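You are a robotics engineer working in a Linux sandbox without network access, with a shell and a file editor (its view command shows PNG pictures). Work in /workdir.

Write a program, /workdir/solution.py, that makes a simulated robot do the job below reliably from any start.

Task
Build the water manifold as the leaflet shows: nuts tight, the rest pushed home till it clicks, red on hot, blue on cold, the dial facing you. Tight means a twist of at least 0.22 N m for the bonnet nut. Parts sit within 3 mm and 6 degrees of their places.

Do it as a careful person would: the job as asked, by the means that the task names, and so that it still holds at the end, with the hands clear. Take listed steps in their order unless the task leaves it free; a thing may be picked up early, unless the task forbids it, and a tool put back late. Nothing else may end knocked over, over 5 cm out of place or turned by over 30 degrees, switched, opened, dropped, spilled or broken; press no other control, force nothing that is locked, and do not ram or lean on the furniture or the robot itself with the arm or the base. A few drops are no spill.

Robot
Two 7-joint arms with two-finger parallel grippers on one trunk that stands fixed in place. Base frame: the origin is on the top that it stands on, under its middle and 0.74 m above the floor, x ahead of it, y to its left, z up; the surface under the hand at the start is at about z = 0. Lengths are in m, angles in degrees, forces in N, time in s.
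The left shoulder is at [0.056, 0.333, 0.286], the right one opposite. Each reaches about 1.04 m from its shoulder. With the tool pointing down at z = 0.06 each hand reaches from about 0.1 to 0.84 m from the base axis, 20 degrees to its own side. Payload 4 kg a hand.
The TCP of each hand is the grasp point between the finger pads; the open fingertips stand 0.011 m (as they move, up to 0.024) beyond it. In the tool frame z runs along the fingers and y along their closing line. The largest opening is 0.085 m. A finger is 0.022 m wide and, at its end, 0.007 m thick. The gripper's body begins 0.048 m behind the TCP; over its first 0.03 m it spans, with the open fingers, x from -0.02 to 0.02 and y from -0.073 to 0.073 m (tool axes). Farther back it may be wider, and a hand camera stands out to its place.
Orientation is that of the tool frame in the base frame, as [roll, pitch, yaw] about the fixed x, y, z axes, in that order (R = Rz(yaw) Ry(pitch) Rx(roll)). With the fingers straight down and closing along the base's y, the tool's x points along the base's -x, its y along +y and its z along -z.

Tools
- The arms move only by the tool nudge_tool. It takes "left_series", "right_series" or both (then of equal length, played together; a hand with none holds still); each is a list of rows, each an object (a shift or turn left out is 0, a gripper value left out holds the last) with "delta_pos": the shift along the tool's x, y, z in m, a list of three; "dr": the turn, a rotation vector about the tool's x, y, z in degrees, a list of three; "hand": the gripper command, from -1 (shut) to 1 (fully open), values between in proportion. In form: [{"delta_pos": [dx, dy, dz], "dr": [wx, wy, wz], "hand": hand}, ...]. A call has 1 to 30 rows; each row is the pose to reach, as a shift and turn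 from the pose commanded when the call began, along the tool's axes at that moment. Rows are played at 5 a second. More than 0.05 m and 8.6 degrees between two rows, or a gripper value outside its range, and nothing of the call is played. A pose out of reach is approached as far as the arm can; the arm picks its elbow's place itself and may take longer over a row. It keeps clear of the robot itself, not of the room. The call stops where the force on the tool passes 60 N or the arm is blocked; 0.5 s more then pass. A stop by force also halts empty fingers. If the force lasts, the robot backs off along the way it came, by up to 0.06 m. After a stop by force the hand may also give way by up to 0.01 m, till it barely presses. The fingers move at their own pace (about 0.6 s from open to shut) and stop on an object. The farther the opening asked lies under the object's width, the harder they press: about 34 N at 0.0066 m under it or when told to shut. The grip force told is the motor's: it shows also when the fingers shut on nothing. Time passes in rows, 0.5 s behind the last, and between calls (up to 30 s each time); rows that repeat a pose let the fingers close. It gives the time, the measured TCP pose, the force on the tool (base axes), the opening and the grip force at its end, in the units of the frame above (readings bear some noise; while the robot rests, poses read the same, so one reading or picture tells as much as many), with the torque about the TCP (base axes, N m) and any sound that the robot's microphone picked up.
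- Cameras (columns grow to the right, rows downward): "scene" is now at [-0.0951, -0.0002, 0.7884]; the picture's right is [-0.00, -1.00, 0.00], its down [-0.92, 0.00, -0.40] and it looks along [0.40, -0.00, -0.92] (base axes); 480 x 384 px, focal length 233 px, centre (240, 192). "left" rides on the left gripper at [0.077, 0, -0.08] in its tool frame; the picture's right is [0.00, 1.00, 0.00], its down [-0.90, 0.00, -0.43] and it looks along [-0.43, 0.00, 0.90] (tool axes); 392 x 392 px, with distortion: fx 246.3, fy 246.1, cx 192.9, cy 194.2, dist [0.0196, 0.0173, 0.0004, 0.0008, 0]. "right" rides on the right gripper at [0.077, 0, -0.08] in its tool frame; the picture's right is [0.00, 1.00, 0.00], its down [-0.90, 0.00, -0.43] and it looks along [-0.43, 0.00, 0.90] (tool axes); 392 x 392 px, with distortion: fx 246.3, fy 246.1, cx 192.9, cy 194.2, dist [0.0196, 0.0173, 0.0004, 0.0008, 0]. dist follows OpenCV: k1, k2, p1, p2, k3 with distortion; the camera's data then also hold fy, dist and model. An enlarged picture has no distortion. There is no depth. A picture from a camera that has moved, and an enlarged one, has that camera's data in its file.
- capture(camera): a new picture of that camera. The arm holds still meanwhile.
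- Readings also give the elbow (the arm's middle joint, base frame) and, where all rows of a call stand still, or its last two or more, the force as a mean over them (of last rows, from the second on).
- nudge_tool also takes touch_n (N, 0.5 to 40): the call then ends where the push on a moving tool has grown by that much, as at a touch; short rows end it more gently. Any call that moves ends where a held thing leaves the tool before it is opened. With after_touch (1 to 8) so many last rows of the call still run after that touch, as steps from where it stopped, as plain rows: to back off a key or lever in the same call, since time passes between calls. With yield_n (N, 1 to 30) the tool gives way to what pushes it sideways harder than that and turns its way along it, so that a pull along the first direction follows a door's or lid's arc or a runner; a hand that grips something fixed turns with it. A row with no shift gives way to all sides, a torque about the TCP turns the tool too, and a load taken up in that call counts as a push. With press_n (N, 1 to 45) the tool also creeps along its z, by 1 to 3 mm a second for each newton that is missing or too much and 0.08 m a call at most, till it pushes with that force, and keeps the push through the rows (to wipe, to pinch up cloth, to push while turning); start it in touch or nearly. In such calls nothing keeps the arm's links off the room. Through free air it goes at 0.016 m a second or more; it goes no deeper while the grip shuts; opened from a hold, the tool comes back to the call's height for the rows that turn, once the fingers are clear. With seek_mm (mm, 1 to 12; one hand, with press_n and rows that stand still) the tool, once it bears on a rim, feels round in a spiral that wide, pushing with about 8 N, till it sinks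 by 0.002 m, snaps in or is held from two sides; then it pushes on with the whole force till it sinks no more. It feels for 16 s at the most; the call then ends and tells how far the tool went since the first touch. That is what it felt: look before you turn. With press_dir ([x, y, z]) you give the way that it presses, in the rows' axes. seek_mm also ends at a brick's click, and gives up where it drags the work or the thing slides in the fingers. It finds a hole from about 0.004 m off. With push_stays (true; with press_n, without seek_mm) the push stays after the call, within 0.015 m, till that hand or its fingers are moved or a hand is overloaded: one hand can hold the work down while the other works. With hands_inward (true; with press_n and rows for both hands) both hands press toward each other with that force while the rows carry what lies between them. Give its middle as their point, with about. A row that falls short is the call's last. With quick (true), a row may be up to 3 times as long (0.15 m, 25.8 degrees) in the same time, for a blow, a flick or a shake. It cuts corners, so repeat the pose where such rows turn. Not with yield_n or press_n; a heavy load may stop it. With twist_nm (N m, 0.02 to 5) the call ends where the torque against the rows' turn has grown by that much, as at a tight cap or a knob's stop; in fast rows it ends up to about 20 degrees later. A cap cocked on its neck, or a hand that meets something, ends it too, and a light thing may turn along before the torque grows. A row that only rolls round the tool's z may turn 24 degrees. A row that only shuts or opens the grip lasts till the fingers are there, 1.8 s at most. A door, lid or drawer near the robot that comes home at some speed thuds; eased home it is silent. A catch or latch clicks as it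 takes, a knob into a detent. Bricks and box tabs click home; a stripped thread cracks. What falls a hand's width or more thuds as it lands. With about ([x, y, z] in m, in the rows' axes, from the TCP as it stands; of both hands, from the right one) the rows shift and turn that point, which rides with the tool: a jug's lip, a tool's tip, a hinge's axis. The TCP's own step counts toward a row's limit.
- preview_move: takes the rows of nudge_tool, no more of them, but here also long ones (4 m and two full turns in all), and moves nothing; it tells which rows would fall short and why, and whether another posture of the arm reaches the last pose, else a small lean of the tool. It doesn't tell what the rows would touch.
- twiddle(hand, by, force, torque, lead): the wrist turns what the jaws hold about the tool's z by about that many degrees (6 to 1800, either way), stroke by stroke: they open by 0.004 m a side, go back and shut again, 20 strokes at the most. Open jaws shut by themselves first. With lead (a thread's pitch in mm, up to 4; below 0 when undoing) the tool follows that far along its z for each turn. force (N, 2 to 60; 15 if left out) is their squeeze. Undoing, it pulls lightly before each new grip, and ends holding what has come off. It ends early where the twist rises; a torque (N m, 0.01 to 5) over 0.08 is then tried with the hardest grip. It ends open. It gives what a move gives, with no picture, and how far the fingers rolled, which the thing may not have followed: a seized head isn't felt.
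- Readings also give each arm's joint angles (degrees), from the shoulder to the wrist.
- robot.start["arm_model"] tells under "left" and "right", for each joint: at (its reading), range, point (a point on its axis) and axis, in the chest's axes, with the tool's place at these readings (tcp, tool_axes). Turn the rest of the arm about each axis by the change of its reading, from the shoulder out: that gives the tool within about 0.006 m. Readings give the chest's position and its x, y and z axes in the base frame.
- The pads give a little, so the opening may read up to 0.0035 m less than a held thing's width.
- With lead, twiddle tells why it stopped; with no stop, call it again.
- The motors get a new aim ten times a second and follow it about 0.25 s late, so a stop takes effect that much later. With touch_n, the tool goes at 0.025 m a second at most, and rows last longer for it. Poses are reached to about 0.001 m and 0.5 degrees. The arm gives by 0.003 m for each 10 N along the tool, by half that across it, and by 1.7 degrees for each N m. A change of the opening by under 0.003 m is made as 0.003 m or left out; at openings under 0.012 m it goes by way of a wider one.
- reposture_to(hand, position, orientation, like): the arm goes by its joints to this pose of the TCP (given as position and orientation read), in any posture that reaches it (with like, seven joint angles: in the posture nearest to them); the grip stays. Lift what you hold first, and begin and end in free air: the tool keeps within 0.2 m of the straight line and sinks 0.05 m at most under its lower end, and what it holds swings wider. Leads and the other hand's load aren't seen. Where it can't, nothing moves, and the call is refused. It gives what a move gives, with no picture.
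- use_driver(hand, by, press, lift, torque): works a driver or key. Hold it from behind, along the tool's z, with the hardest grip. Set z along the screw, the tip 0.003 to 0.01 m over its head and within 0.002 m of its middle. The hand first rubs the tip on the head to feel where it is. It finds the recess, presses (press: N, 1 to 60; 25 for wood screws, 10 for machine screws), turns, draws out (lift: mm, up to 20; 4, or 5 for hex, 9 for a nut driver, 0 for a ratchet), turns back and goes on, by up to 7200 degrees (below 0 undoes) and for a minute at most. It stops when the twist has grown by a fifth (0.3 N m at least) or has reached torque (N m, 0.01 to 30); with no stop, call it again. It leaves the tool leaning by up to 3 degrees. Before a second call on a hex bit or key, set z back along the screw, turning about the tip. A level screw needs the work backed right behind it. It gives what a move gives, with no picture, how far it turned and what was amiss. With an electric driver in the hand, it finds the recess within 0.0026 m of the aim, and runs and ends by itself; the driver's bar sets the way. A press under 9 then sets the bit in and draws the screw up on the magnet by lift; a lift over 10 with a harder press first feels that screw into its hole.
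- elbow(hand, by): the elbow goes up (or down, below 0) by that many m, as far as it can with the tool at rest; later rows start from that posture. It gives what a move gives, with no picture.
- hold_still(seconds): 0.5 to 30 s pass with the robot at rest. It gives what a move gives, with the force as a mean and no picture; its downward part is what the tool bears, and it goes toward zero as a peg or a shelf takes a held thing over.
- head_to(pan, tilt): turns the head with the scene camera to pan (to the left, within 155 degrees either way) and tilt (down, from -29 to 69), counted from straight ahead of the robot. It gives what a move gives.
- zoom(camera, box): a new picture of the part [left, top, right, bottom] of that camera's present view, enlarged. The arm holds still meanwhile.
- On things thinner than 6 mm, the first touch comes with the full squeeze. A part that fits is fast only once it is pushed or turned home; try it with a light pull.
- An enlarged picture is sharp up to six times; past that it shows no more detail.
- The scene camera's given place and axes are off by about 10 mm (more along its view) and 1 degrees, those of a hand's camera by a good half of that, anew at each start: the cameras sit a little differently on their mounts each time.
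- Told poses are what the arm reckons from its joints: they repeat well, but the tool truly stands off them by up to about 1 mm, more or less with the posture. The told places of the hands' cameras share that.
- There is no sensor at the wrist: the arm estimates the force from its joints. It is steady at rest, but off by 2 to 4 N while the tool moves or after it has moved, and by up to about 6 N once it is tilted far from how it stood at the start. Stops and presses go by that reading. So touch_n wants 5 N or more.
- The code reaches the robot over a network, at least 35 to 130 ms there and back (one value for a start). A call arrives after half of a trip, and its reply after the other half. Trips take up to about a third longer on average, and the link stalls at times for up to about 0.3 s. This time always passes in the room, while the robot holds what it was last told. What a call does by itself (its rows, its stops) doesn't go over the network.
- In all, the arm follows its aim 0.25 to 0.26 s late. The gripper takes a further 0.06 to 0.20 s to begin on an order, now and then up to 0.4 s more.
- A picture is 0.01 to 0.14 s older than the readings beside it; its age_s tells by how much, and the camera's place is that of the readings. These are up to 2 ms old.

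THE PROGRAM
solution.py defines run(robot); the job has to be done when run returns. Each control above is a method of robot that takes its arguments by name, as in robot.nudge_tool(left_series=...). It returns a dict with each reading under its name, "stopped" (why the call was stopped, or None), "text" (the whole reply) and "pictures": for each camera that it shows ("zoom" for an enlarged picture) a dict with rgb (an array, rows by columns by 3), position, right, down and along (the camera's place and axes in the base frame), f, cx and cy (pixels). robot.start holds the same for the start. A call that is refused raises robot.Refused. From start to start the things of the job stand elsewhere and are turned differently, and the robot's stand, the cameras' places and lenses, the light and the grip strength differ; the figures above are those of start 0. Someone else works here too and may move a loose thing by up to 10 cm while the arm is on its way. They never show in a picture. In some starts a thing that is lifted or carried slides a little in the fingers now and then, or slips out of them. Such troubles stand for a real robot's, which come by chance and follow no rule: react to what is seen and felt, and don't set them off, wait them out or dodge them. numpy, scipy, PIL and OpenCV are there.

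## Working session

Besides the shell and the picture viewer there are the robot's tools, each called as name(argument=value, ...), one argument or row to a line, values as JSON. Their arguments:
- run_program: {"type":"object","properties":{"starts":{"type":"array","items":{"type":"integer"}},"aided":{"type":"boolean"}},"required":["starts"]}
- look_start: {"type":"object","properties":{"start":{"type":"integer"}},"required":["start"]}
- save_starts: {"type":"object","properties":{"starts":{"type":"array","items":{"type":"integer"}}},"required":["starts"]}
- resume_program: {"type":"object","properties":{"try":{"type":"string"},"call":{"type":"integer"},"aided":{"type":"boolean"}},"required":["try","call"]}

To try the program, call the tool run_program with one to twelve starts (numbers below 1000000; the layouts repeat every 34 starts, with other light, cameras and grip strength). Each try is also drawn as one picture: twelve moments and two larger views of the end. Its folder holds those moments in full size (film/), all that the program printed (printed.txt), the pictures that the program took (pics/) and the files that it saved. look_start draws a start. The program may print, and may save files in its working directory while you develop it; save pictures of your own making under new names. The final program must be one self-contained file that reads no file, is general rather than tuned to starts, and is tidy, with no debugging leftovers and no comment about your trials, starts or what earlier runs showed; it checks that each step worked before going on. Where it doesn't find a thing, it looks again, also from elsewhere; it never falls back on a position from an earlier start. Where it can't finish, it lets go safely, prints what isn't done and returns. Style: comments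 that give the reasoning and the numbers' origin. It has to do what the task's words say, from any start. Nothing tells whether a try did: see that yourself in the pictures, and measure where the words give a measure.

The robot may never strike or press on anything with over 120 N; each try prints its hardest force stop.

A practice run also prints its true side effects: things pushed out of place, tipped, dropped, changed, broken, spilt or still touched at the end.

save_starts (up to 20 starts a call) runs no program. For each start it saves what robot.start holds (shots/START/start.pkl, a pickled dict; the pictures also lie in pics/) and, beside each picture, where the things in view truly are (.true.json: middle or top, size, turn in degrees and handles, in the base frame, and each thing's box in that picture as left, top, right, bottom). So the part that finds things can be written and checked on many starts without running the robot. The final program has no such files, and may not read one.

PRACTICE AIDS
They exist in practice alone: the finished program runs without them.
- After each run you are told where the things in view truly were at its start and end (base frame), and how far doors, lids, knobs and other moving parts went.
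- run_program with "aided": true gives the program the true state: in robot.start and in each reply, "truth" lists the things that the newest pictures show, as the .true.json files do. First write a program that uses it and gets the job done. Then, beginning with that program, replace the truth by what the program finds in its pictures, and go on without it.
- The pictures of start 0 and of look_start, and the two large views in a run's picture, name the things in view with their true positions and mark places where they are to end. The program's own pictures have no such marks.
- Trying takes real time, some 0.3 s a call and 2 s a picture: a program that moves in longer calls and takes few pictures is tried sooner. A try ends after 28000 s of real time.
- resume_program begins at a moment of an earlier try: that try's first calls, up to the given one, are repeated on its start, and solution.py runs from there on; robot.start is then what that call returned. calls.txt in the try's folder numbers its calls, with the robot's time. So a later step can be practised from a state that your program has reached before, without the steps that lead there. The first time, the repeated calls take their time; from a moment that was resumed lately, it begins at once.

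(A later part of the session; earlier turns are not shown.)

```bash
cd /workdir && cat src/3_vision.py src/3b_finder.py
```

```text
# ------------------------------------------------------------------------------------------------
# Vision: models are placed by their colours first and then laid exactly on a picture's edges.
# ------------------------------------------------------------------------------------------------

def step(values, middle, width):
    """A soft step from 0 to 1."""
    return np.clip((values - middle) / width + 0.5, 0, 1)


def log_colour(rgb):
    """Log brightness and two log colour ratios: shade and exposure change only the first.
    The 10 that is added keeps the grain of dark pixels small."""
    red, green, blue = np.log(cv2.GaussianBlur(np.asarray(rgb, np.float32), (0, 0), 0.7) + 10).transpose(2, 0, 1)
    return np.dstack([(red + green + blue) / 3, red - green, green - blue])


def colour_cast(rgb):
    """The tint of a picture's greys: its commonest colour, since most of the room is grey."""
    colours = log_colour(rgb).reshape(-1, 3)[::7]
    ratios = colours[(colours[:, 0] > 3.9) & (colours[:, 0] < 5.4), 1:]
    cast = np.median(ratios, axis=0)
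    for reach in (0.2, 0.1, 0.07):
        cast = np.median(ratios[norm(ratios - cast) <= max(reach, norm(ratios - cast).min())], axis=0)
    return cast


class View:
    """An enlarged (so undistorted) picture with its camera's pose and what may block its sight."""

    def __init__(self, picture, camera, cast, blockers):
        self.camera, self.blockers = camera, blockers
        self.f = picture["f"]
        self.middle = np.array([picture["cx"], picture["cy"]]) - 0.5  # pixel 0 is centred at 0.5
        self.colours = log_colour(picture["rgb"]) - np.float32([0, *cast])
        self.size = np.array(self.colours.shape[1::-1])
        light, a, b = self.colours.transpose(2, 0, 1)
        strength, hue = np.hypot(a, b), np.degrees(np.arctan2(b, a))

        def tinted(centre, width, least):
            return step(strength, least, 0.2) * step(width - abs(hue - centre), 0, 10)

        grey = 1 - step(strength, 0.3, 0.2)
        usual = np.median(light[grey > 0.5]) if (grey > 0.5).any() else np.median(light)
        # Measured hues: red -4, blue -128, copper 43, brass 75, and wood 60 at a third of the strength.
        self.materials = np.dstack([
            tinted(-8, 27, 0.45), tinted(-128, 35, 0.35), tinted(39, 20, 0.45), tinted(79, 20, 0.5),
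            grey * (0.4 + 0.6 * step(light, usual + 0.1, 0.3)),
            grey * (0.2 + 0.8 * step(-light, 0.35 - usual, 0.3)),
            step(strength, 0.17, 0.1) * step(-strength, -0.65, 0.2) * step(30 - abs(hue - 60), 0, 10),
            1 - step(strength, 0.17, 0.1), np.ones_like(light)]).astype(np.float32)

    @property
    def eye(self):
        return self.camera[:3, 3]

    def project(self, points, camera=None):
        camera = self.camera if camera is None else camera
        local = (points - camera[:3, 3]) @ camera[:3, :3]
        return self.middle + self.f * local[..., :2] / np.maximum(local[..., 2:], 1e-3)

    def at_height(self, pixels, height):
        """The points that pixels show, if they are at this height."""
        rays = (pixels - self.middle) / self.f @ self.camera[:3, :2].T + self.camera[:3, 2]
        return self.eye + rays * (height - self.eye[2]) / np.minimum(rays[..., 2:], -1e-3)

    def pixel_size(self, point):
        return norm(point - self.eye) / self.f

    def frames(self, points, border=2):
        pixels = self.project(points)
        return ((pixels >= border) & (pixels < self.size - border)).all(-1)

    def shows(self, points, blockers=()):
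        """Which points are in the picture with nothing known in front of them."""
        shown = self.frames(points)
        if shown.any():
            shown[shown] = ~hidden([*self.blockers, *blockers], self.eye, points[shown])
        return shown

    def material_at(self, pixels, materials):
        u, v = np.moveaxis(np.clip(np.rint(pixels), 0, self.size - 1).astype(int), -1, 0)
        return self.materials[v, u, materials]

    def edge_profiles(self, pixels, normals, materials, reach):
        """How much of an edge of the given material there is at each step across each model point."""
        places = np.float32(pixels[:, None] + normals[:, None] * np.arange(-reach - 3, reach + 4)[:, None])
        colours = cv2.remap(self.colours, places, None, cv2.INTER_LINEAR, borderMode=cv2.BORDER_REPLICATE)
        change = norm(colours[:, 4:-2] - colours[:, 2:-4])
        member = self.material_at(places, np.where(np.isin(materials, (PALE, DARK)), ANY, materials)[:, None])
        beside = np.maximum(member[:, :-6], member[:, 6:])
        # Grain gives changes of about 0.04, and a clear edge 0.2 or more.
        return change ** 2 / (change ** 2 + 0.12 ** 2) * (0.25 + 0.75 * beside), change


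def climb(score, spread, rounds=7, samples=250):
    """Maximises a score of many trial vectors at once, by sampling ever closer round the best.
    The score is also told what share of the first spread is left."""
    chance = np.random.default_rng(0)
    best, root = np.zeros(len(spread)), np.diag(spread)
    for k in range(rounds):
        trials = best + chance.standard_normal((samples * (3 if k == 0 else 1), len(spread))) @ root.T
        trials[0] = best
        ranked = trials[np.argsort(-score(trials, 0.6 ** k))[:20]]
        best = ranked[:3].mean(0)
        scatter = (ranked - best).T @ (ranked - best) / len(ranked)
        root = np.linalg.cholesky(0.8 * scatter + 0.1 * root @ root.T + np.diag((spread * 1e-3) ** 2))
    return best


class EdgeMatch:
    """The edges of a model at one pose, and what a view shows across each of them."""

    def __init__(self, view, model, pose, blockers):
        points, tangents, materials = model.edges(apply(inverse(pose), view.eye))
        placed = apply(pose, points)
        seen = view.shows(placed, blockers)
        self.view, self.share_seen = view, seen.mean()
        self.points, self.tangents, self.materials = points[seen], tangents[seen], materials[seen]
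        self.pixels = view.project(placed[seen])
        along = view.project(placed[seen] + self.tangents @ pose[:3, :3].T * 1e-4) - self.pixels
        self.normals = unit(along)[:, ::-1] * (1, -1)

    def offsets(self, pose, camera=None):
        """How far each point lies across its edge when the model is at another pose (pixels)."""
        return ((self.view.project(apply(pose, self.points), camera) - self.pixels) * self.normals).sum(1)

    def profiles(self, reach):
        return self.view.edge_profiles(self.pixels, self.normals, self.materials, reach)

    def nearest(self, reach):
        """The offset of the likeliest edge at each point, to a fraction of a pixel, and its weight."""
        profile, change = self.profiles(reach + 1)
        left, middle, right = change[:, :-2], change[:, 1:-1], change[:, 2:]
        steps = np.arange(-reach, reach + 1)
        worth = profile[:, 1:-1] * (middle >= left) * (middle > right) * np.exp(-(steps / reach) ** 2)
        at = np.arange(len(worth)), worth.argmax(1)
        fraction = 0.5 * (right[at] - left[at]) / np.maximum(2 * middle[at] - left[at] - right[at], 1e-6)
        return steps[at[1]] + np.clip(fraction, -0.5, 0.5), profile[:, 1:-1][at] * (worth[at] > 0)


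class Likeness:
    """The edges of a held part just as one picture shows them, so free of its model's errors. A slide
    along the pads moves the part up or down the picture, so only the edges across that are kept."""

    def __init__(self, view, kind, pose):
        match = EdgeMatch(view, kind, pose, ())
        offset, weight = match.nearest(3) if len(match.points) else np.zeros((2, 0))
        across = match.normals @ view.camera[:3, :2].T @ pose[:3, :3]
        points = match.points + across * (offset * view.pixel_size(apply(pose, match.points)))[:, None]
        kept = (weight > 0.3) & (abs(match.normals[:, 1]) > 0.6)
        self.centre, self.outline = kind.centre, (points[kept], match.tangents[kept], match.materials[kept])

    def edges(self, _eye):
        return self.outline


def fit_edges(views, model, pose, freedoms, blockers=(), passes=(1.0, 0.3)):
    """Moves a model until its edges lie on those of the views.

    Each freedom is a small move (shift and turn about the model's centre, in bench axes) as large
    as the doubt in that direction. Returns the pose, the share of the visible edges that are
    confirmed, and the share of the edges that are visible.
    """
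    freedoms = np.array(freedoms, float)

    def displaced(amounts):
        return about(apply(pose, model.centre), small_move(amounts @ freedoms)) @ pose

    def linearise(amounts):
        matches = [EdgeMatch(view, model, displaced(amounts), blockers) for view in views]
        matches = [m for m in matches if len(m.points) >= 8]
        nudged = [displaced(amounts + 0.01 * e) for e in np.eye(len(freedoms))]
        return matches, [np.stack([m.offsets(p) * 100 for p in nudged], 1) for m in matches]

    amounts = np.zeros(len(freedoms))
    for share in passes:  # a search over all edges together cannot lock on to single wrong ones
        matches, slopes = linearise(amounts)
        if not matches:
            return pose, 0.0, 0.0
        slope = np.vstack(slopes)
        doubt = share * np.percentile(norm(slope), 80)
        reach = int(np.clip(2.5 * doubt, 4, 110))
        profile = np.vstack([m.profiles(reach)[0] for m in matches])
        profile -= 0.5 * profile.mean(1, keepdims=True)
        rows = np.arange(len(profile))

        def score(trials, left):
            smooth = ndimage.gaussian_filter1d(profile, max(0.8, 0.25 * doubt * left), axis=1)
            at = np.clip(np.rint(trials @ slope.T) + reach, 0, 2 * reach).astype(int)
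            return smooth[rows, at].mean(1) - 0.002 * ((amounts + trials) ** 2).sum(1)

        amounts = amounts + climb(score, np.full(len(freedoms), share))
    for reach in (4, 3, 2):
        matches, slopes = linearise(amounts)
        if not matches:
            return pose, 0.0, 0.0
        slope = np.vstack(slopes)
        offset, weight = map(np.concatenate, zip(*(m.nearest(reach) for m in matches)))
        change = np.zeros(len(freedoms))
        for _ in range(4):
            trust = weight / (1 + (offset - slope @ change) ** 2)
            change = np.linalg.solve(slope.T * trust @ slope + 2 * np.eye(len(freedoms)),
                                     slope.T @ (trust * offset) - 2 * amounts)
        amounts = amounts + change
    # An edge is confirmed within 0.6 mm, which is how well the models fit, or within a pixel.
    pose, confirmed = displaced(amounts), []
    for match in matches:
        near = max(1, round(0.6 * MM / match.view.pixel_size(apply(pose, model.centre))))
        confirmed.append(EdgeMatch(match.view, model, pose, blockers).profiles(near)[0].max(1))
    return pose, float(np.concatenate(confirmed).mean()), max(m.share_seen for m in matches)


def freedoms(shifts=(), turns=(), length=0.0, degrees=0.0):
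    """Shifts along and turns about the given directions, for fit_edges."""
    return ([[*(np.asarray(d) * length), 0, 0, 0] for d in shifts]
            + [[0, 0, 0, *(np.asarray(d) * degrees)] for d in turns])


def level_poses(trials):
    """Poses from rows of x, y and a turn about z."""
    cos, sin = np.cos(np.radians(trials[:, 2])), np.sin(np.radians(trials[:, 2]))
    poses = np.tile(np.eye(4), (len(trials), 1, 1))
    poses[:, 0, 0], poses[:, 0, 1], poses[:, 1, 0], poses[:, 1, 1] = cos, -sin, sin, cos
    poses[:, :2, 3] = trials[:, :2]
    return poses


def match_bench_colours(view, guesses, spread):
    """The level pose of the fixtures, near one of the guesses, that suits the colours best."""
    points, materials = BENCH_MODEL.patches

    def score(trials, blur):
        soft = cv2.GaussianBlur(view.materials, (0, 0), max(0.5, blur / view.pixel_size(where)))
        total = []
        for chunk in np.array_split(trials, 1 + len(trials) // 3000):
            pixels = np.rint(view.project(apply(level_poses(chunk), points))).astype(int)
            inside = ((pixels >= 0) & (pixels < view.size)).all(-1)
            u, v = np.moveaxis(np.clip(pixels, 0, view.size - 1), -1, 0)
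            total.append(np.where(inside, soft[v, u, materials], 0.15).mean(1))
        return np.concatenate(total)

    where = np.append(guesses[:, :2].mean(0), 0)
    results = []
    for guess in guesses[np.argsort(-score(guesses, 0.6 * spread[0]))[:4]]:
        best = guess + climb(lambda t, left: score(guess + t, 0.5 * spread[0] * left), np.array(spread))
        results.append((score(best[None], 0)[0], level_poses(best[None])[0]))
    return max(results, key=lambda r: r[0])


def match_leaflet(view):
    """How clearly the leaflet shows, and its pose. Its foot and lower sides are bright inside and
    darker outside, where the bench is."""
    rim = np.array([(0, y, 0) for y in range(-200, 201, 14)]
                   + [(0, side * LEAFLET_HALF, z) for side in (1, -1) for z in range(10, 131, 8)]) * MM
    inward = np.where(rim[:, 2:] > 0, -np.sign(rim * Y), Z) * 4 * MM
    light = np.ascontiguousarray(view.colours[..., 0])

    def score(trials):
        poses = level_poses(trials) @ LEAFLET_LEAN
        inside, outside = (cv2.remap(light, np.float32(view.project(apply(poses, points))), None, cv2.INTER_LINEAR,
                                     borderMode=cv2.BORDER_REPLICATE) for points in (rim + inward, rim - inward))
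        return np.clip(inside - outside, -0.5, 0.5).mean(1)

    guesses = np.array(list(itertools.product(np.arange(0.06, 0.28, 0.005), np.arange(-0.2, 0.2, 0.005),
                                              np.arange(-12, 13, 1.5))))
    best = guesses[np.concatenate([score(chunk) for chunk in np.array_split(guesses, 8)]).argmax()]
    best = (best + climb(lambda trials, _: score(best + trials), np.array([0.004, 0.004, 1])))[None]
    return score(best)[0], level_poses(best)[0]


# ------------------------------------------------------------------------------------------------
# Finding loose parts: a patch of colour or a ring suggests one, and its model then has to fit.
# ------------------------------------------------------------------------------------------------

# Larger parts come first, so that the gauge's brass neck is not taken for a cartridge.
TELLTALES = ((COPPER, ("hammer arrester", "pressure gauge")), (RED, ("red pipe stub", "red valve wheel")),
             (BLUE, ("blue pipe stub", "blue valve wheel")), (BRASS, ("valve cartridge",)))
# Parts score about 0.8 (19 in 20 of them over 0.62); stains and pieces of other parts under 0.6.
FOUND, PERHAPS, STILL_THERE = 0.62, 0.5, 0.42
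STEEP = 0.5  # the sine of the lowest angle from which parts are told apart


def colour_score(view, kind, poses, shown=True):
    """For each pose, how well the picture has the part's materials where they belong (0 to 1)."""
    points, normals, materials = kind.skin
    placed = apply(poses, points)
    facing = (normals @ poses[:, :3, :3].transpose(0, 2, 1) * unit(view.eye - placed)).sum(-1)
< truncated lines 288-292 >
...minimum(weight, 3)  # each material counts alike, unless hardly any of it shows
    return (value / np.maximum(weight, 1e-6) * worth).sum(1) / np.maximum(worth.sum(1), 1e-6)


def colour_spill(view, kind, pose, others):
    """How much of a part's bright colours lies just outside its outline, against what lies inside.
    A wrong guess that covers only a piece of some part has much of it."""
    colours = np.intersect1d(kind.skin[2], (RED, BLUE, COPPER, BRASS))
    if not len(colours):
        return 0.0
    centre, solids = apply(pose, kind.centre), moved(pose, kind.solids)
    across = np.arange(-kind.radius - 0.01, kind.radius + 0.01, 1.5 * MM)
    plane = np.stack(np.meshgrid(across, across), -1).reshape(-1, 2) @ align(Z, centre - view.eye)[:3, :2].T
    behind = view.eye + (centre + plane - view.eye) * 1.5
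    blur = MM + 1.5 * view.pixel_size(centre)
    inside = hidden(solids, view.eye, behind, skin=-blur)
    halo = hidden(solids, view.eye, behind, skin=-blur - 7 * MM) & ~inside
    halo[halo] = ~hidden(others, view.eye, behind[halo], skin=-blur)
    amount = view.material_at(view.project(behind)[:, None], colours).max(1) * view.frames(behind)
    return amount[halo].sum() / max(amount[inside].sum(), 1)


def right_face(view, pose):
    """Whether the face of a wheel that shows is the one that its pose says (0.6 to 1). The cap on its
    top is lighter than the plastic round it, by 0.3 or more; the bore in its underside is darker."""
    facing = unit(view.eye - pose[:3, 3]) @ pose[:3, 2]
    if abs(facing) < 0.4:
        return 1.0
    middle, ring = (cv2.remap(view.colours, np.float32(view.project(circle(pose, radius, 19 * (facing > 0), 12)[0]))[None],
                              None, cv2.INTER_LINEAR)[..., 0].mean() for radius in (2.5, 11))
    return 0.6 + 0.4 * float(step((middle - ring) * np.sign(facing), 0.12, 0.16))


def judge(views, kind, pose, ways, others):
    """Fits a part in the given ways, with other things' solids about. Returns its pose, a score from
    its edges and its colours in the first view, and how much of it shows."""
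    view, blockers = views[0], FIXTURES + others
    pose, edges, share_seen = fit_edges(views, kind, pose, ways, blockers)
    shown = view.shows(apply(pose, kind.skin[0]), blockers + moved(pose, kind.solids))
    colours = colour_score(view, kind, pose[None], shown)[0]
    if kind.family == "nut" and abs(pose[2, 2]) < 0.8:  # tipped up, its chrome mirrors the bench and may be any grey
        colours = 0.8 * view.material_at(view.project(apply(pose, kind.hull)), BARE).mean()
    spill = colour_spill(view, kind, pose, MANIFOLD + LABELS + others)
    face = right_face(view, pose) if kind.family == "wheel" else 1
    return pose, edges * math.sqrt(colours) * face / (1 + spill), share_seen


def in_plain_view(view, kind, pose, border=2, steep=STEEP):
    """Whether a part there is wholly in the picture, and seen from high enough."""
    return view.frames(apply(pose, kind.hull), border).all() and unit(view.eye - pose[:3, 3])[2] > steep


def has_heading(kind, pose):
    """Whether turning a resting part about the upright makes any difference."""
    return not kind.round or abs(pose[2, 2]) < 0.9


def settle(views, guess, doubt, others):
    """The part that fits best within about `doubt` m of a guess, or None if too little of it shows."""
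    kind, pose = guess.kind, guess.pose
    if guess.rest == LEANING:
        turns = pose[:3, :2 if kind.round else 3].T
        ways = freedoms((X, Y), turns, doubt, doubt / MM * 2.5) + freedoms([Z], (), doubt / 2)
    else:
        ways = freedoms((X, Y), [Z] if has_heading(kind, pose) else [], doubt, doubt / MM * 1.5)
    pose, score, share_seen = judge(views, kind, pose, ways, others)
    part = Part(kind, pose, guess.rest, score, views[0])
    # Parts that have fallen over, lean, or lie on the woodwork are rare, and need better proof.
    part.score *= 0.92 ** ((part.rest not in kind.usual) + (part.rest == LEANING) + (part.level > 0.012))
    return part if share_seen > 0.5 else None


def on_supports(view, pixel, height):
    """The points that a pixel may show, if it is this high over something to rest on, with the
    level of that. Near the edge of the board there are two answers."""
    for level in np.array((BLOCK_TOP, BOARD_TOP, CRADLE_TOP, 0)) * MM:
        point = view.at_height(pixel, level + height)
        if level == 0 or support(point) == level:
            yield point, level


def resting_guesses(view, kind, rest, material, pixel):
    """Resting parts that would show that material at a pixel: the one that suits the colours best,
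    and for a lying part the best one that points the other way."""
    spots = apply(kind.rests[rest], kind.skin[0][kind.skin[2] == material])
    yaws = np.arange(0, 360 if has_heading(kind, kind.rests[rest]) else 1, 10)
    for point, level in on_supports(view, pixel, spots[:, 2].mean()):
        resting = shift(Z * level) @ kind.rests[rest]
        trials = np.array([(*(point[:2] - x * np.array([math.cos(a), math.sin(a)])), math.degrees(a))
                           for a in np.radians(yaws) for x in np.linspace(spots[:, 0].min(), spots[:, 0].max(), 15)])

        def score(rows):
            return colour_score(view, kind, level_poses(rows) @ resting)

        scores = score(trials)
        opposed = abs(wrapped(trials[:, 2] - trials[scores.argmax(), 2])) > 90
        for k in {scores.argmax(), (scores + opposed * (kind.family != "stub")).argmax()}:
            best = trials[k] + climb(lambda t, _: score(trials[k] + t), np.array([0.006, 0.006, 8]), rounds=3, samples=40)
            if score(best[None])[0] > 0.45:
                # Colours hardly tell which way a standing gauge faces; its edges will.
                for yaw in range(0, 180 if rest == "upright" and not kind.round else 1, 20):
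                    yield Part(kind, level_poses(best[None])[0] @ turn(Z, yaw) @ resting, rest)


def leaning_guesses(view, kind, material, pixel):
    """The same for parts that lean in any way, with their lowest point on a support. The colours
    leave much open, so the best of several unlike guesses are all given."""
    chance = np.random.default_rng(0)
    turns = Rotation.random(4000, random_state=0).as_matrix()
    anchors = chance.choice(kind.skin[0][kind.skin[2] == material][:, 2:], len(turns)) * Z

    def posed(turns, anchors, pixels, level):
        offsets = (turns @ anchors[..., None])[..., 0]
        heights = level + offsets[:, 2:] - (turns[:, 2] @ kind.hull.T).min(1, keepdims=True)
        poses = np.tile(np.eye(4), (len(turns), 1, 1))
        poses[:, :3, :3], poses[:, :3, 3] = turns, view.at_height(pixels, heights) - offsets
        return poses

    for _, level in on_supports(view, pixel, 0.015):
        poses = posed(turns, anchors, pixel[None], level)
        scores = colour_score(view, kind, poses)
        for _ in range(8):
            k = scores.argmax()
            scores[norm(poses[:, :3, :3] - turns[k])[:, 2 if kind.round else 1:].max(1) < 0.6] = 0

            def varied(trials):
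                turned = Rotation.from_rotvec(trials[:, 2:], degrees=True).as_matrix() @ turns[k]
                return posed(turned, anchors[k], pixel + trials[:, :2] / view.pixel_size(poses[k, :3, 3]), level)

            best = varied(climb(lambda t, _: colour_score(view, kind, varied(t)), np.array([0.004, 0.004, 8, 8, 8]),
                                rounds=4, samples=50)[None])
            # Seen end on, a long part would fit any round spot of its colour.
            end_on = kind.radius > 0.025 and abs(unit(view.eye - best[0, :3, 3]) @ best[0, :3, 2]) > 0.85
            if colour_score(view, kind, best)[0] > 0.55 and not end_on:
                yield Part(kind, best[0])


def ring_spots(view):
    """Pixels that may show the middle of a nut. The picture is redrawn as seen from straight above
    at the height of a nut's top, one pixel a millimetre, and searched for its two rims."""
    corners = view.at_height(np.array([(0, 0), (0, 1), (1, 0), (1, 1)]) * view.size, 0.015) / MM
    low = np.maximum(corners.min(0)[:2], (BENCH_X[0], BENCH_Y[0]))
    high = np.minimum(corners.max(0)[:2], (BENCH_X[1], BENCH_Y[1]))
    if (high - low).min() < 45:
        return []
    plane = np.stack(np.meshgrid(np.arange(low[0], high[0]), np.arange(low[1], high[1]), [15]), -1)[:, :, 0] * MM
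    pixels = np.float32(view.project(plane))
    light = cv2.GaussianBlur(cv2.remap(view.colours[..., 0], pixels, None, cv2.INTER_LINEAR,
                                       borderMode=cv2.BORDER_REPLICATE), (0, 0), 0.8)
    down, across = np.gradient(light)
    slope = (across + 1j * down) ** 2  # squared, so that light on dark and dark on light count alike
    slope /= abs(slope) + 0.04 ** 2
    spot = np.add.outer(1j * np.arange(-22, 23), np.arange(-22, 23))
    response = 0
    for radius in (7.5, 18.3):
        ring = np.exp(-(abs(spot) - radius) ** 2 / 2 + 2j * np.angle(spot))
        ring /= 2 * abs(ring).sum()
        response += cv2.filter2D(slope.real, -1, ring.real) + cv2.filter2D(slope.imag, -1, ring.imag)
    peaks = (response > 0.25) & (response == cv2.dilate(response, np.ones((21, 21))))
    return pixels[peaks][np.argsort(-response[peaks])]


def knurl_spots(view, solids):
    """Pixels that may show a nut which is not flat on the bench: the middles of grey patches, about
    a nut's size, that are full of edges and are no part of the given solids."""
    pixel_size = view.pixel_size(view.at_height(view.size / 2, 0))
    stride = max(1, int(2.5 * MM / pixel_size))
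    slope = np.hypot(*np.gradient(view.colours[..., 0]))
    busy = step(slope, 0.06, 0.08) * (1 - view.materials[..., :PALE].max(-1))  # grain gives about 0.02
    busy = cv2.blur(busy, (stride, stride))[::stride, ::stride]
    pixels = np.argwhere(busy > 0.1)
    ground = view.at_height(pixels[:, ::-1] * stride, 0)
    busy[tuple(pixels[hidden(solids, view.eye, ground, skin=-2.5 * MM) | ~on_bench(ground)].T)] = 0
    busy = cv2.GaussianBlur(busy, (0, 0), 9 * MM / pixel_size / stride)
    peaks = (busy > 0.15) & (busy == cv2.dilate(busy, np.ones((11, 11))))
    return np.argwhere(peaks)[np.argsort(-busy[peaks]), ::-1] * float(stride)


def tipped_nuts(view, pixel, leans):
    """Nuts at a pixel whose axes lean by the given angles, in all directions. Only the few whose
    edges are likeliest are given."""
    nut, guesses = KINDS["bonnet nut"], []
    for lean in leans:
        tipped = turn(Y, lean) @ shift(-nut.centre)
        for point, _ in on_supports(view, pixel, -apply(tipped, nut.hull)[:, 2].min()):
            guesses += [shift(point) @ turn(Z, yaw) @ tipped for yaw in range(0, 360, 20)]
    fits = [fit_edges([view], nut, pose, freedoms((X, Y), [Z], 5 * MM, 6), FIXTURES, passes=(1,)) for pose in guesses]
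    for pose, _, _ in sorted(fits, key=lambda fit: -fit[1])[:4]:
        yield Part(nut, pose, "lying" if abs(pose[2, 2]) < 0.01 else LEANING)


def find_parts(view, known, leaflet, missing, thorough):
    """The loose parts in a view that are not among the known ones. Rare rests are tried only for
    the kinds that are missing, and leaning only in a thorough search. For those kinds, doubtful
    fits are given too."""
    found, doubtful = [], []

    def unexplained(pixels):
        """The pixels that show the bench, and neither the manifold nor a known part on it."""
        ground, tops = view.at_height(pixels, 0), view.at_height(pixels, CARTRIDGE_HEIGHT)
        solids = MANIFOLD + LABELS + [solid for part in known + found for solid in part.solids]
        return pixels[on_bench(ground) & (unit(view.eye - ground)[:, 2] > STEEP)
                      & ~hidden(solids, view.eye, ground, skin=-2.5 * MM) & ~hidden(leaflet, view.eye, tops)]

    def plausible(part):
        # The border shows that it isn't the end of something larger.
        supported = part.rest == LEANING or abs(support(part.centre) - part.level) < MM
        return (supported and part.score > (PERHAPS if part.kind in missing else FOUND)
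                and in_plain_view(view, part.kind, part.pose, 0.008 / part.pixel) and not part.overlaps(FIXTURES + leaflet))

    def accept(*rounds):
        """Takes the best of the guesses. Later rounds are spared once one fits beyond doubt."""
        others, parts = leaflet + [solid for part in known + found for solid in part.solids], []
        for guesses in rounds:
            fits = [settle([view], g, 3 * MM, others) for g in guesses if in_plain_view(view, g.kind, g.pose)]
            parts += [part for part in fits if part and plausible(part)]
            if any(part.score > 0.75 for part in parts):
                break
        for part in sorted(parts, key=lambda part: -part.score)[:1]:
            (found if part.score > FOUND else doubtful).append(part)

    def rest_rounds(kinds):
        return ([(kind, rest) for kind in kinds for rest in kind.usual],
                [(kind, rest) for kind in kinds if kind in missing for rest in kind.rests if rest not in kind.usual])

    pixel_size = view.pixel_size(view.at_height(view.size / 2, 0))
    stride = max(1, int(2 * MM / pixel_size))
    for material, names in TELLTALES:
        kinds = [KINDS[name] for name in names]
        soft = cv2.GaussianBlur(view.materials[..., material], (0, 0), max(0.6, 2 * MM / pixel_size))[::stride, ::stride]
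        pixels = np.argwhere(soft > 0.3)[np.argsort(-soft[soft > 0.3], kind="stable"), ::-1] * float(stride)
        for attempt in range(20):
            pixels = unexplained(pixels)
            if not len(pixels):
                break
            accept(*((guess for kind, rest in rests for guess in resting_guesses(view, kind, rest, material, pixels[0]))
                     for rests in rest_rounds(kinds)),
                   (guess for kind in kinds if thorough and attempt < 4 and kind in missing
                    for guess in leaning_guesses(view, kind, material, pixels[0])))
            pixels = pixels[norm(pixels - pixels[0]) > 15 * MM / pixel_size]
    nut = KINDS["bonnet nut"]
    for pixel in ring_spots(view)[:16]:
        if len(unexplained(pixel[None])):
            flat = [Part(nut, shift((*point[:2], level)) @ nut.rests[rest], rest)
                    for point, level in on_supports(view, pixel, 0.015) for rest in ("upright", "inverted")]
            accept(flat[::2], flat[1::2] * (nut in missing),
                   [Part(nut, shift(Z * 0.004) @ guess.pose) for guess in flat if thorough and nut in missing])
    if nut in missing and not any(part.kind is nut for part in found):
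        solids = MANIFOLD + LABELS + leaflet + view.blockers + [solid for part in known + found for solid in part.solids]
        for pixel in unexplained(knurl_spots(view, solids))[:3]:
            accept(tipped_nuts(view, pixel, [90]), tipped_nuts(view, pixel, [30, 60, 120, 150] * thorough))
    return found + [part for part in doubtful if not any(part.overlaps(sure.solids) for sure in found)]
```

```bash
cd /workdir && sed -n 12,26p src/3b_finder.py; cat src/4_robot.py
```

```text
def colour_score(view, kind, poses, shown=True):
    """For each pose, how well the picture has the part's materials where they belong (0 to 1)."""
    points, normals, materials = kind.skin
    placed = apply(poses, points)
    facing = (normals @ poses[:, :3, :3].transpose(0, 2, 1) * unit(view.eye - placed)).sum(-1)
    weight = np.maximum(facing - 0.25, 0) * shown
    value = weight * view.material_at(view.project(placed), materials)
    groups = materials == np.setdiff1d(materials, ANY)[:, None]
    weight, value = weight @ groups.T, value @ groups.T
    worth = np.minimum(weight, 3)  # each material counts alike, unless hardly any of it shows
    return (value / np.maximum(weight, 1e-6) * worth).sum(1) / np.maximum(worth.sum(1), 1e-6)


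def colour_spill(view, kind, pose, others):
# ------------------------------------------------------------------------------------------------
# The robot: its shape, its postures and its moves.
# ------------------------------------------------------------------------------------------------

UPPER_ARM, FOREARM, HAND = 0.4208, 0.3143, 0.3095  # shoulder to elbow to wrist to TCP (arm_model)
WIDEST = 0.085
DOWN = np.diag([-1.0, 1.0, -1.0, 1.0])             # fingers down, camera on the robot's side
SWIVELS = np.arange(-60, 61, 15)                   # elbow places tried, from straight up


def fingertip(gap):
    """How far the fingertips stand beyond the TCP. They swing on 57.5 mm links."""
    return math.sqrt(0.0575 ** 2 - (gap / 2 - 0.0055) ** 2) - 0.033


def fingertip_corners(gap):
    return np.array([(x, y, fingertip(gap)) for x in (-0.011, 0.011) for y in (-gap / 2 - 0.012, gap / 2 + 0.012)])


def finger_solids(gap):
    """The gripper in the tool frame, as measured in pictures taken by the other hand."""
    def link(a, b, half_width, half_thickness):
        a, b = np.array([0, *a]), np.array([0, *b])
        middle = shift((a + b) / 2 * MM) @ turn(X, math.degrees(math.atan2(a[1] - b[1], b[2] - a[2])))
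        return box(*np.outer((half_width, half_thickness, norm(b - a) / 2 + 4), (-1, 1)), middle)

    g, tip = gap / 2 / MM, fingertip(gap) / MM
    solids = [box((-20, 20), (-64 - g / 4, 64 + g / 4), (-82, -64))]
    for s in (1, -1):
        solids += [box((-11, 11), (s * g, s * (g + 7)), (tip - 6, tip)),
                   box((-11, 11), (s * g, s * (g + 13)), (tip - 40, tip - 6)),
                   box((-15, 15), (s * g, s * (g + 31)), (tip - 56, tip - 40)),
                   link((s * (g + 25.5), tip - 51), (s * (57 + g / 4), -66), 15, 7),
                   link((s * (g + 7.5), tip - 44.5), (s * 13, -77), 19.5, 6)]
    return solids


WRIST_SOLIDS = [box((-38, 38), (-70, 70), (-102, -80)), box((-55, -30), (-25, 25), (-121, -85)),
                box((40, 98), (-21, 21), (-117, -83)), box((20, 80), (-48, 48), (-168, -138)),
                rod((0, 0, -102), (0, 0, -345), 47)]


@functools.lru_cache(None)
def hand_cloud(gap_mm):
    """Points all over the hand, and the room that each is to keep: the farther from the fingertips,
    the less sure its place, and the wider apart the points."""
    gap, points = gap_mm * MM, []
    for pose, half, is_round in finger_solids(gap) + WRIST_SOLIDS:
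        spacing = 0.007 + 0.11 * (fingertip(gap) - pose[2, 3])
        if is_round:
            points += [circle(pose, half[0] / MM, z / MM, 10)[0] for z in np.linspace(-half[2], half[2], 7)]
        else:
            grid = np.array(list(itertools.product(*(np.linspace(-h, h, 2 + int(2 * h / spacing)) for h in half))))
            points.append(apply(pose, grid[np.isclose(abs(grid), half).any(1)]))
    points = np.vstack(points)
    return points, np.minimum(0.07 * (fingertip(gap) - points[:, 2]), 0.012)


def spin(axis, degrees):
    """Rotation matrices about the y (1) or z (2) axis, for an array of angles."""
    i, j = (axis + 1) % 3, (axis + 2) % 3
    matrices = np.zeros((*np.shape(degrees), 3, 3))
    matrices[..., axis, axis] = 1
    matrices[..., i, i] = matrices[..., j, j] = np.cos(np.radians(degrees))
    matrices[..., j, i] = np.sin(np.radians(degrees))
    matrices[..., i, j] = -matrices[..., j, i]
    return matrices


def ball_joint(angles):
    return spin(2, angles[..., 0]) @ spin(1, angles[..., 1]) @ spin(2, angles[..., 2])


def ball_angles(m):
    """The z, y, z angles of rotation matrices, with the middle one positive."""
    return np.degrees(np.stack([np.arctan2(m[..., 1, 2], m[..., 0, 2]), np.arccos(np.clip(m[..., 2, 2], -1, 1)),
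                                np.arctan2(m[..., 2, 1], -m[..., 2, 0])], -1))


def wrapped(degrees):
    return (degrees + 180) % 360 - 180


def camera_pose(picture):
    axes = Rotation.from_matrix(np.stack([picture["right"], picture["down"], picture["along"]], 1))
    return frame(axes.as_matrix(), picture["position"])


class Link:
    """The robot's controls, with its latest readings and a count of the clicks heard."""

    def __init__(self, robot):
        self.robot, self.readings, self.clicks = robot, dict(robot.start), 0

    def call(self, control, **arguments):
        try:
            reply = getattr(self.robot, control)(**arguments)
        except self.robot.Refused as refusal:
            raise Refusal(f"{control} was refused: {refusal}") from refusal
        self.readings.update(reply)
        self.clicks += any(row.startswith("heard") and ("snap" in row or "click" in row)
                           for row in reply["text"].splitlines())
        return reply


class Camera:
    """A camera with the correction of its told pose, and the bench's pose in the base frame."""

    def __init__(self, link, name):
        self.link, self.name = link, name
        self.bench, self.correction = np.eye(4), np.eye(4)
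        self.lens = link.readings["pictures"][name]
        self.cast = colour_cast(self.lens["rgb"])

    def snapshot(self, pixel, factor, blockers):
        """A picture enlarged by a factor round a pixel."""
        size = np.array(self.lens["rgb"].shape[1::-1])
        half = size / 2 / factor
        middle = np.clip(pixel, half, size - half)
        reply = self.link.call("zoom", camera=self.name, box=[*map(float, middle - half), *map(float, middle + half)])
        picture = reply["pictures"]["zoom"]
        view = View(picture, inverse(self.bench) @ camera_pose(picture) @ self.correction, self.cast, blockers)
        view.told = camera_pose(picture)
        return view

    def aim(self, camera, point, width, blockers):
        """A picture that is `width` m wide at a point, taken from the camera's present pose."""
        local = apply(inverse(camera), point)
        pixel = np.array([self.lens["cx"], self.lens["cy"]]) + self.lens["f"] * local[:2] / max(local[2], 0.01)
        factor = self.lens["rgb"].shape[1] / self.lens["f"] * local[2] / width
        return self.snapshot(pixel, np.clip(factor, 1, 6), blockers)


class Arm(Camera):
    """One arm with its hand and hand camera. Each arm has a bench pose of its own, which takes up
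    the error of its own reckoning."""

    def __init__(self, link, side):
        super().__init__(link, side)
        model = link.readings["arm_model"][side]
        self.low, self.high = np.array(model["range"]).T
        self.shoulder = np.array(link.readings["chest position"]) + model["point"][0] * np.array([1, 1, 0])
        # The way each joint counts, against a chain of turns about z, y, z, y, z, y, z.
        self.signs = np.array([-1, 1, 1, 1, 1, 1, 1] if side == "left" else [1, 1, -1, 1, -1, 1, -1])
        self.told_mount = inverse(self.pose) @ camera_pose(self.lens)
        self.trail = []  # its last waypoints, as (pose, joints)

    def reading(self, name):
        return np.array(self.link.readings[f"{self.name}_{name}"])

    @property
    def pose(self):
        turned = Rotation.from_euler("xyz", self.reading("orientation"), degrees=True).as_matrix()
        return inverse(self.bench) @ frame(turned, self.reading("position"))

    @property
    def joints(self):
        return self.reading("joint angles")

    @property
    def gap(self):
        return float(np.clip(self.reading("finger_gap"), 0, WIDEST))

    @property
    def force(self):
        return self.reading("force") @ self.bench[:3, :3]

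    @property
    def mount(self):
        return self.told_mount @ self.correction

    def forward(self, joints):
        """Elbows, wrists and tool poses of postures. Side offsets of 6 mm in the links are left out."""
        angles, base = joints * self.signs, inverse(self.bench)
        upper = base[:3, :3] @ ball_joint(angles[..., :3])
        fore = upper @ spin(1, angles[..., 3])
        elbows = apply(base, self.shoulder) + UPPER_ARM * upper[..., 2]
        wrists = elbows + FOREARM * fore[..., 2]
        tools = np.zeros((*joints.shape[:-1], 4, 4))
        tools[..., :3, :3] = fore @ ball_joint(angles[..., 4:]) * (-1, -1, 1)
        tools[..., :3, 3], tools[..., 3, 3] = wrists + HAND * tools[..., :3, 2], 1
        return elbows, wrists, tools

    def postures(self, tools):
        """For each tool pose and each swivel of the elbow: the joints, and how many degrees the
        nearest of them is from its limit (below 0: out of reach)."""
        tools = (self.bench @ tools)[:, None]
        span = tools[..., :3, 3] - HAND * tools[..., :3, 2] - self.shoulder
        length, way = norm(span)[..., None], unit(span)
        along = (length ** 2 + UPPER_ARM ** 2 - FOREARM ** 2) / (2 * length)
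        up = unit(Z - way * way[..., 2:])
        swivel = np.radians(SWIVELS)[:, None]
        aside = np.cos(swivel) * up + np.sin(swivel) * np.cross(way, up)
        elbow = along * way + np.sqrt(np.maximum(UPPER_ARM ** 2 - along ** 2, 1e-6)) * aside
        upper, fore = unit(elbow), unit(span - elbow)
        cosine = (upper * fore).sum(-1)
        bend, inward = np.degrees(np.arccos(np.clip(cosine, -1, 1))), unit(fore - cosine[..., None] * upper)
        axes = np.stack([inward, np.cross(upper, inward), upper], -1)
        first = ball_angles(axes)
        # An upper arm that leans back is a negative second joint, not half a turn of its neighbours.
        first = np.where(abs(first[..., 2:]) > 90, wrapped(first * (1, -1, 1) + (180, 0, 180)), first)
        last = ball_angles(np.swapaxes(axes @ spin(1, bend), -1, -2) @ tools[..., :3, :3] * (-1, -1, 1))
        joints = np.concatenate([first, bend[..., None], last], -1) * self.signs
        # A nearly straight elbow is as bad as a limit: it leaves no reach for the last corrections.
        margins = np.minimum(np.minimum(joints - self.low, self.high - joints).min(-1), 0.5 * (bend - 18))
        return joints, np.where(abs(along[..., 0]) < UPPER_ARM, margins, -90)

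    def link_cloud(self, joints):
        """Points along the upper arm and forearm, with the arm's radius at each."""
        elbows, wrists, _ = self.forward(joints)
        shoulder = apply(inverse(self.bench), self.shoulder)
        points = ([shoulder + (elbows - shoulder) * s for s in (0.4, 0.55, 0.7, 0.85, 1)]
                  + [elbows + (wrists - elbows) * s for s in (0.2, 0.4, 0.6, 0.8, 1)])
        return np.stack(points, -2), np.array([55, 55, 60, 68, 72, 62, 52, 50, 52, 58]) * MM

    def base_solids(self):
        foot = inverse(self.bench) @ shift(self.shoulder * (1, 1, 0))
        return moved(foot, [rod((0, 0, -5), (0, 0, 240), 49), rod((0, 0, 225), (0, 0, 340), 70),
                            box((-60, 0), (-25, 25), (-5, 100))])

    def moving_solids(self):
        elbow, wrist = apply(inverse(self.bench), self.reading("elbow")), apply(self.pose, -Z * HAND)
        shoulder = apply(inverse(self.bench), self.shoulder)
        return ([rod(shoulder / MM, (elbow + unit(elbow - shoulder) * 0.05) / MM, 68), rod(elbow / MM, wrist / MM, 58)]
                + moved(self.pose, finger_solids(self.gap) + WRIST_SOLIDS))

    def picture(self, point, width, blockers=()):
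        return self.aim(self.pose @ self.mount, point, width,
                        [*blockers, *moved(self.pose, finger_solids(self.gap))])

    def play(self, poses, gap=None, **options):
        """Plays tool poses as rows. Rows count from the commanded pose, which in free air is the
        measured one. Returns whether all were played."""
        start = self.pose
        rows = [{"delta_pos": (inverse(start) @ pose)[:3, 3].tolist(), "dr": rotation_between(start, pose).tolist()}
                for pose in poses]
        if gap is not None:
            rows = [{**row, "hand": float(np.clip(2 * gap / WIDEST - 1, -1, 1))} for row in rows]
        return not self.link.call("nudge_tool", **{f"{self.name}_series": rows}, **options)["stopped"]

    def slide(self, goal, stride=0.02, **options):
        """A straight move in rows of a given length, with two more rows in which to settle."""
        start = self.pose
        count = math.ceil(max(norm(goal[:3, 3] - start[:3, 3]) / stride, norm(rotation_between(start, goal)) / 7, 1))
        if count > 28:
            return self.slide(between(start, goal, 0.5), stride, **options) and self.slide(goal, stride, **options)
        return self.play([between(start, goal, min(1, k / count)) for k in range(1, count + 3)], **options)

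    def set_gap(self, gap):
        self.play([self.pose] * 2, gap)

    def misses(self, goal):
        """How far the tool is from a pose; a degree counts as a millimetre."""
        return norm(goal[:3, 3] - self.pose[:3, 3]) + norm(rotation_between(self.pose, goal)) * MM

    def swing(self, goal, joints):
        """A move by the joints, which unlike rows leaves no doubt where the elbow ends."""
        target = self.bench @ goal
        reply = self.link.call("reposture_to", hand=self.name, position=target[:3, 3].tolist(), like=joints.tolist(),
                               orientation=Rotation.from_matrix(target[:3, :3]).as_euler("xyz", degrees=True).tolist())
        if reply["stopped"]:
            raise Setback(f"the {self.name} arm was stopped: {reply['stopped']}")
```

```bash
cd /workdir && cat src/5_room.py
```

```text
# ------------------------------------------------------------------------------------------------
# The room: what is known to be where, and how an arm gets about in it.
# ------------------------------------------------------------------------------------------------

PARKED = np.array([0, -12, 0, 35, 0, 35, 0])  # nearly upright: out of the head camera's view
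JOINT_LEVERS = (1, 1, 0.6, 1, 0.6, 0.6, 0.25)  # how far a degree of each joint moves the hand
NO_LOAD = np.zeros((0, 3))
TRAVEL_ROOM = 0.015
TRAVEL_HEIGHT = CARTRIDGE_HEIGHT + 0.008      # passes over a part that was moved unseen


class Room:
    def __init__(self, robot):
        self.link = Link(robot)
        self.head = Camera(self.link, "scene")
        self.arms = [Arm(self.link, side) for side in ("left", "right")]
        self.loose, self.fitted, self.leaflet = [], [], []
        self.chance = np.random.default_rng(0)
        self.pan, self.tilt = self.link.readings["head pan, tilt"]
        self.failures = []  # (arm, tool pose) of places that it did not get to, or that led nowhere

    def other(self, arm):
        return self.arms[arm is self.arms[0]]

    def mast(self):
        """The head's mast: a foot, a bar that pans with the head, and a pole that leans back."""
        panned = inverse(self.arms[0].bench) @ turn(Z, self.pan)
        return moved(panned, [rod((0, 0, -5), (0, 0, 90), 52), box((-60, 95), (-28, 28), (70, 120)),
                              rod((25, 0, 110), (-38, 0, 450), 30), rod((-38, 0, 450), (-100, 0, 790), 30),
                              rod((-100, 0, 740), (-100, 0, 860), 80)])

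    def robot_solids(self, but=None):
        """The robot, but for the moving links of one arm."""
        return self.mast() + [solid for arm in self.arms
                              for solid in arm.base_solids() + ([] if arm is but else arm.moving_solids())]

    def part_solids(self, but=None):
        return [solid for part in self.loose + self.fitted if part is not but for solid in part.solids]

    def obstacles(self, arm, but=None):
        """All that a hand must keep off. An idle arm counts as parked, since it is parked first."""
        idle = self.other(arm)
        return (FIXTURES + self.leaflet + WALLS + self.part_solids(but) + self.mast() + arm.base_solids()
                + idle.base_solids() + self.parked_solids(idle))

    def parked_solids(self, arm):
        elbow = arm.forward(PARKED)[0]
        return [rod(apply(inverse(arm.bench), arm.shoulder) / MM, elbow / MM + Z * 50, 68)]

    def hand_room(self, tools, gap, solids, load=NO_LOAD):
        """For each tool pose, how much more room than it needs the hand has, with what it holds."""
        points, needed = hand_cloud(round(gap / MM))
        points, needed = np.vstack([points, load]), np.append(needed, np.zeros(len(load)))
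        placed = apply(tools, points)
        return (np.where(placed[..., 2] < needed, -1, distance(solids, placed, 0.035)) - needed).min(-1)

    def arm_room(self, arm, joints):
        """For each posture, how far the links are from the room and the hand is from the upper arm."""
        idle = self.other(arm)
        points, radii = arm.link_cloud(joints)
        solids = self.leaflet + WALLS + BENCH + self.mast() + idle.base_solids() + self.parked_solids(idle)
        hand = apply(arm.forward(joints)[2].reshape(-1, 4, 4), np.array([(0, 0, 0), (0.07, 0, -0.1), (0, 0, -0.15)]))
        own = norm(hand.reshape(*joints.shape[:-1], 3, 1, 3) - points[..., None, :5, :]).min((-1, -2)) - 0.125
        return np.minimum((distance(solids, points, 0.13) - radii).min(-1), own)

    def best_postures(self, arm, *stages):
        """For stacks of tool poses that are passed one after the other by short straight moves:
        the best joints for the first of them, and a cost (infinite where it can't be done)."""
        cost, first = np.tile(abs(SWIVELS) / 120, (len(stages[0]), 1)), None
        for failed in (failed for failed_arm, failed in self.failures if failed_arm is arm):
            cost[(norm(stages[0] - failed)[:, :3].max(1) < 0.4) & (norm((stages[0] - failed)[:, :3, 3]) < 0.04)] += 2
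        for tools in stages:
            joints, margins = arm.postures(tools)
            first = joints if first is None else first
            room = self.arm_room(arm, joints)
            cost = cost + (np.maximum(20 - margins, 0) / 10 + np.maximum(0.04 - room, 0) * 50
                           + np.maximum(20 - joints[..., 5], 0) / 10) / len(stages)  # a straight wrist is singular
            cost[(margins < 4) | (room < 0.008) | (abs(joints - first).max(-1) > 75)] = np.inf
        cost += 5 * (first[..., 0] > 105)  # the arm reaches round behind the mast, which is a long way to go
        best = np.arange(len(cost)), cost.argmin(1)
        return first[best], cost[best]

    def stretch(self, arm, a, b):
        """Tool poses and joints at small steps of a move by the joints between two (pose, joints)."""
        shares = np.linspace(0, 1, 3 + int(abs((b[1] - a[1]) * JOINT_LEVERS).max() / 1.5))[:, None]
        joints = a[1] + shares * (b[1] - a[1])
        tools = arm.forward(joints)[2]
        tools[:, :3, 3] += (1 - shares) * (a[0] - tools[0])[:3, 3] + shares * (b[0] - tools[-1])[:3, 3]
        return tools, joints

    def waypoints(self, arm, start, end):
        """Places that a route may pass, as (pose, joints): its ends, places round and between them,
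        and the way the arm came."""
        points = [start, end, *arm.trail]

        def add(poses, like):
            options, margins = arm.postures(np.array(poses))
            change = np.where(margins > 3, abs(options - like).max(-1), np.inf)
            points.extend((pose, joints[c.argmin()]) for pose, joints, c in zip(poses, options, change) if c.min() < 70)

        for pose, joints in (start, end):
            ways = ([Z * rise for rise in (0.03, 0.06, 0.09, 0.13, 0.19, 0.27)] + [-pose[:3, 2] * 0.05, -pose[:3, 2] * 0.1]
                    + list(self.chance.normal((0, 0, 0.05), (0.06, 0.06, 0.03), (10, 3))))
            add([shift(way) @ pose for way in ways], joints)
            upright = np.where([1, 0, 0, 0, 0, 0, 1], joints, PARKED)  # high enough to swing past the mast
            points += [(arm.forward(via)[2], via) for via in (upright, (upright + joints) / 2)]
        for share in (0.25, 0.5, 0.75):
            joints = start[1] + share * (end[1] - start[1])
            pose = frame(arm.forward(joints)[2][:3, :3], between(start[0], end[0], share)[:3, 3])
            add([shift(Z * rise) @ pose for rise in (0, 0.04, 0.08, 0.15)], joints)
        return points

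    def route_price(self, arm, ends, load):
        """A function that tells what passing each of some postures costs: the more the less room and
        height there is. The two ends are given, so near them a route need only be as good as they are."""
        solids, cloud = self.obstacles(arm), np.vstack([hand_cloud(round(arm.gap / MM))[0], load])

        def measure(tools, postures):
            return np.array([np.minimum(self.hand_room(tools, arm.gap, solids, load), self.arm_room(arm, postures)),
                             apply(tools, cloud)[..., 2].min(1)])

        end_poses, end_postures = map(np.array, zip(*ends))
        end_rooms, end_heights = measure(end_poses, end_postures)

        def price(tools, postures):
            room, height = measure(tools, postures)
            from_ends = norm(tools[:, :3, 3] - end_poses[:, None, :3, 3])

            def lack(have, at_ends, wanted, slope):
                return np.maximum(np.minimum((at_ends[:, None] - 0.002 + slope * from_ends).min(0), wanted) - have, 0)

            cost = 300 * lack(room, end_rooms, TRAVEL_ROOM, 0.1) + 100 * lack(height, end_heights, TRAVEL_HEIGHT, 0.5)
            cost += 2 * len(load[:1]) * ~on_bench(tools[:, :3, 3], 0.06)
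            return np.where(lack(room, end_rooms, 0.003, 0.02) > 0, np.inf, cost)

        return price

    def cheapest_chain(self, arm, points, price, loaded, refused):
        """The cheapest way from the first waypoint to the second, or None. Stretches are priced only
        once they are part of the cheapest chain."""
        poses, postures = map(np.array, zip(*points))
        # A load is kept low, so that it falls little if it slips.
        heights, lengths = np.add.outer(poses[:, 2, 3], poses[:, 2, 3]), norm(poses[:, None, :3, 3] - poses[:, :3, 3])
        cost = 0.4 + abs((postures[:, None] - postures) * JOINT_LEVERS).max(-1) / 60 + loaded * 8 * heights * (0.15 + lengths)
        unfit = np.isinf(price(poses, postures))
        cost[unfit], cost[:, unfit] = np.inf, np.inf
        for a, b in refused:
            cost[np.ix_(abs(postures - a).max(1) < 12, abs(postures - b).max(1) < 12)] = np.inf
        priced = set()
        while len(priced) < 200:
            _, before = dijkstra(cost, indices=0, return_predecessors=True)
            chain = [1]
            while chain[0] > 0:
                chain.insert(0, before[chain[0]])
            if chain[0] < 0:
                break
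            fresh = [pair for pair in zip(chain, chain[1:]) if pair not in priced]
            if not fresh:
                return [points[k] for k in chain]
            for a, b in fresh:
                cost[a, b] += price(*self.stretch(arm, points[a], points[b])).max()
                priced.add((a, b))
        return None

    def explore(self, arm, points, price):
        """Waypoints for when the arm has to get round something, such as the mast. A tree of free moves
        is grown from each end, toward places near the given waypoints, until the two trees meet."""
        def grow(chains, target):
            chain = min(chains, key=lambda chain: norm((chain[-1][1] - target[1]) * JOINT_LEVERS))
            tools, postures = self.stretch(arm, chain[-1], target)
            blocked = np.flatnonzero(price(tools, postures) > 2.9)
            if not len(blocked):
                chains.append(chain + [target])
            elif blocked[0] > 3:
                chains.append(chain + [(tools[blocked[0] - 2], postures[blocked[0] - 2])])
            return not len(blocked)

        trees = [[points[0]]], [[points[1]]]
        for k in range(400):
            target = points[self.chance.integers(len(points))]
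            if k % 6 > 1:
                via = np.clip(target[1] + self.chance.normal(0, 15 + k / 10, 7), arm.low + 10, arm.high - 10)
                target = arm.forward(via)[2], via
            grow(trees[k % 2], target)
            if grow(trees[1 - k % 2], trees[k % 2][-1][-1]):
                return trees[0][-1][1:] + trees[1][-1][1:-1]
        return []

    def find_route(self, arm, goal, joints, load, refused):
        ends = [(arm.pose, arm.joints), (goal, joints)]
        points, price = self.waypoints(arm, *ends), self.route_price(arm, ends, load)
        return (self.cheapest_chain(arm, points, price, len(load) > 0, refused)
                or self.cheapest_chain(arm, ends + self.explore(arm, points, price), price, len(load) > 0, refused))

    def follow(self, arm, route):
        """Returns the joints at the ends of the stretch that the robot refused, if it did."""
        for first, last in zip(route, route[1:]):
            tools, postures = self.stretch(arm, first, last)
            tools[-1] = last[0]
            # In hops of at most 60 degrees, which leave the robot no cause to go another way.
            hops = math.ceil(max(abs(postures[-1] - postures[0])[:6].max() / 60, 1))
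            for k in np.linspace(0, len(tools) - 1, hops + 1).astype(int)[1:]:
                try:
                    arm.swing(tools[k], postures[k])
                except Refusal:
                    return arm.joints, last[1]
            arm.trail = [*arm.trail, first][-8:]
        return None

    def travel(self, arm, goal, joints, load=NO_LOAD):
        """Takes the tool to a pose in free air, by a route that is checked against the room."""
        if arm.misses(goal) < 0.002 and abs(arm.joints - joints).max() < 30:
            return
        self.failures.append((arm, goal))  # until it has arrived
        refused = []
        for _ in range(3):
            route = self.find_route(arm, goal, joints, load, refused)
            if route and (stretch := self.follow(arm, route)):
                refused.append(stretch)
            elif route and arm.misses(goal) < 0.008:
                self.failures.pop()
                return
        raise Setback(f"there is no free route for the {arm.name} arm")

    def park(self, arm):
        if arm.pose[2, 3] < 1.0:
            joints = PARKED + (0, 0, 0, 0, 0, 0, 90 * np.sign(arm.joints[6]))
            self.travel(arm, arm.forward(joints)[2], joints)

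    def turn_head(self, pan, tilt):
        if (pan, tilt) != (self.pan, self.tilt):
            for arm in self.arms:
                self.park(arm)
            self.link.call("head_to", pan=float(pan), tilt=float(tilt))
            self.pan, self.tilt = pan, tilt

    def go(self, arm, goal, joints, load=NO_LOAD):
        self.park(self.other(arm))
        self.travel(arm, goal, joints, load)

    def viewpoints(self, arm, point, reach, angles):
        """Tool poses, from (yaw, tilt) pairs, that have a point mid-picture at a given distance,
        with their joints and costs."""
        behind = shift(-apply(arm.mount, Z * reach))
        tools = np.array([shift(point) @ turn(Z, yaw) @ turn(Y, tilt) @ DOWN @ behind for yaw, tilt in angles])
        joints, cost = self.best_postures(arm, tools)
        cost[self.hand_room(tools, WIDEST, self.obstacles(arm)) < 0.02] = np.inf
        return tools, joints, cost
```

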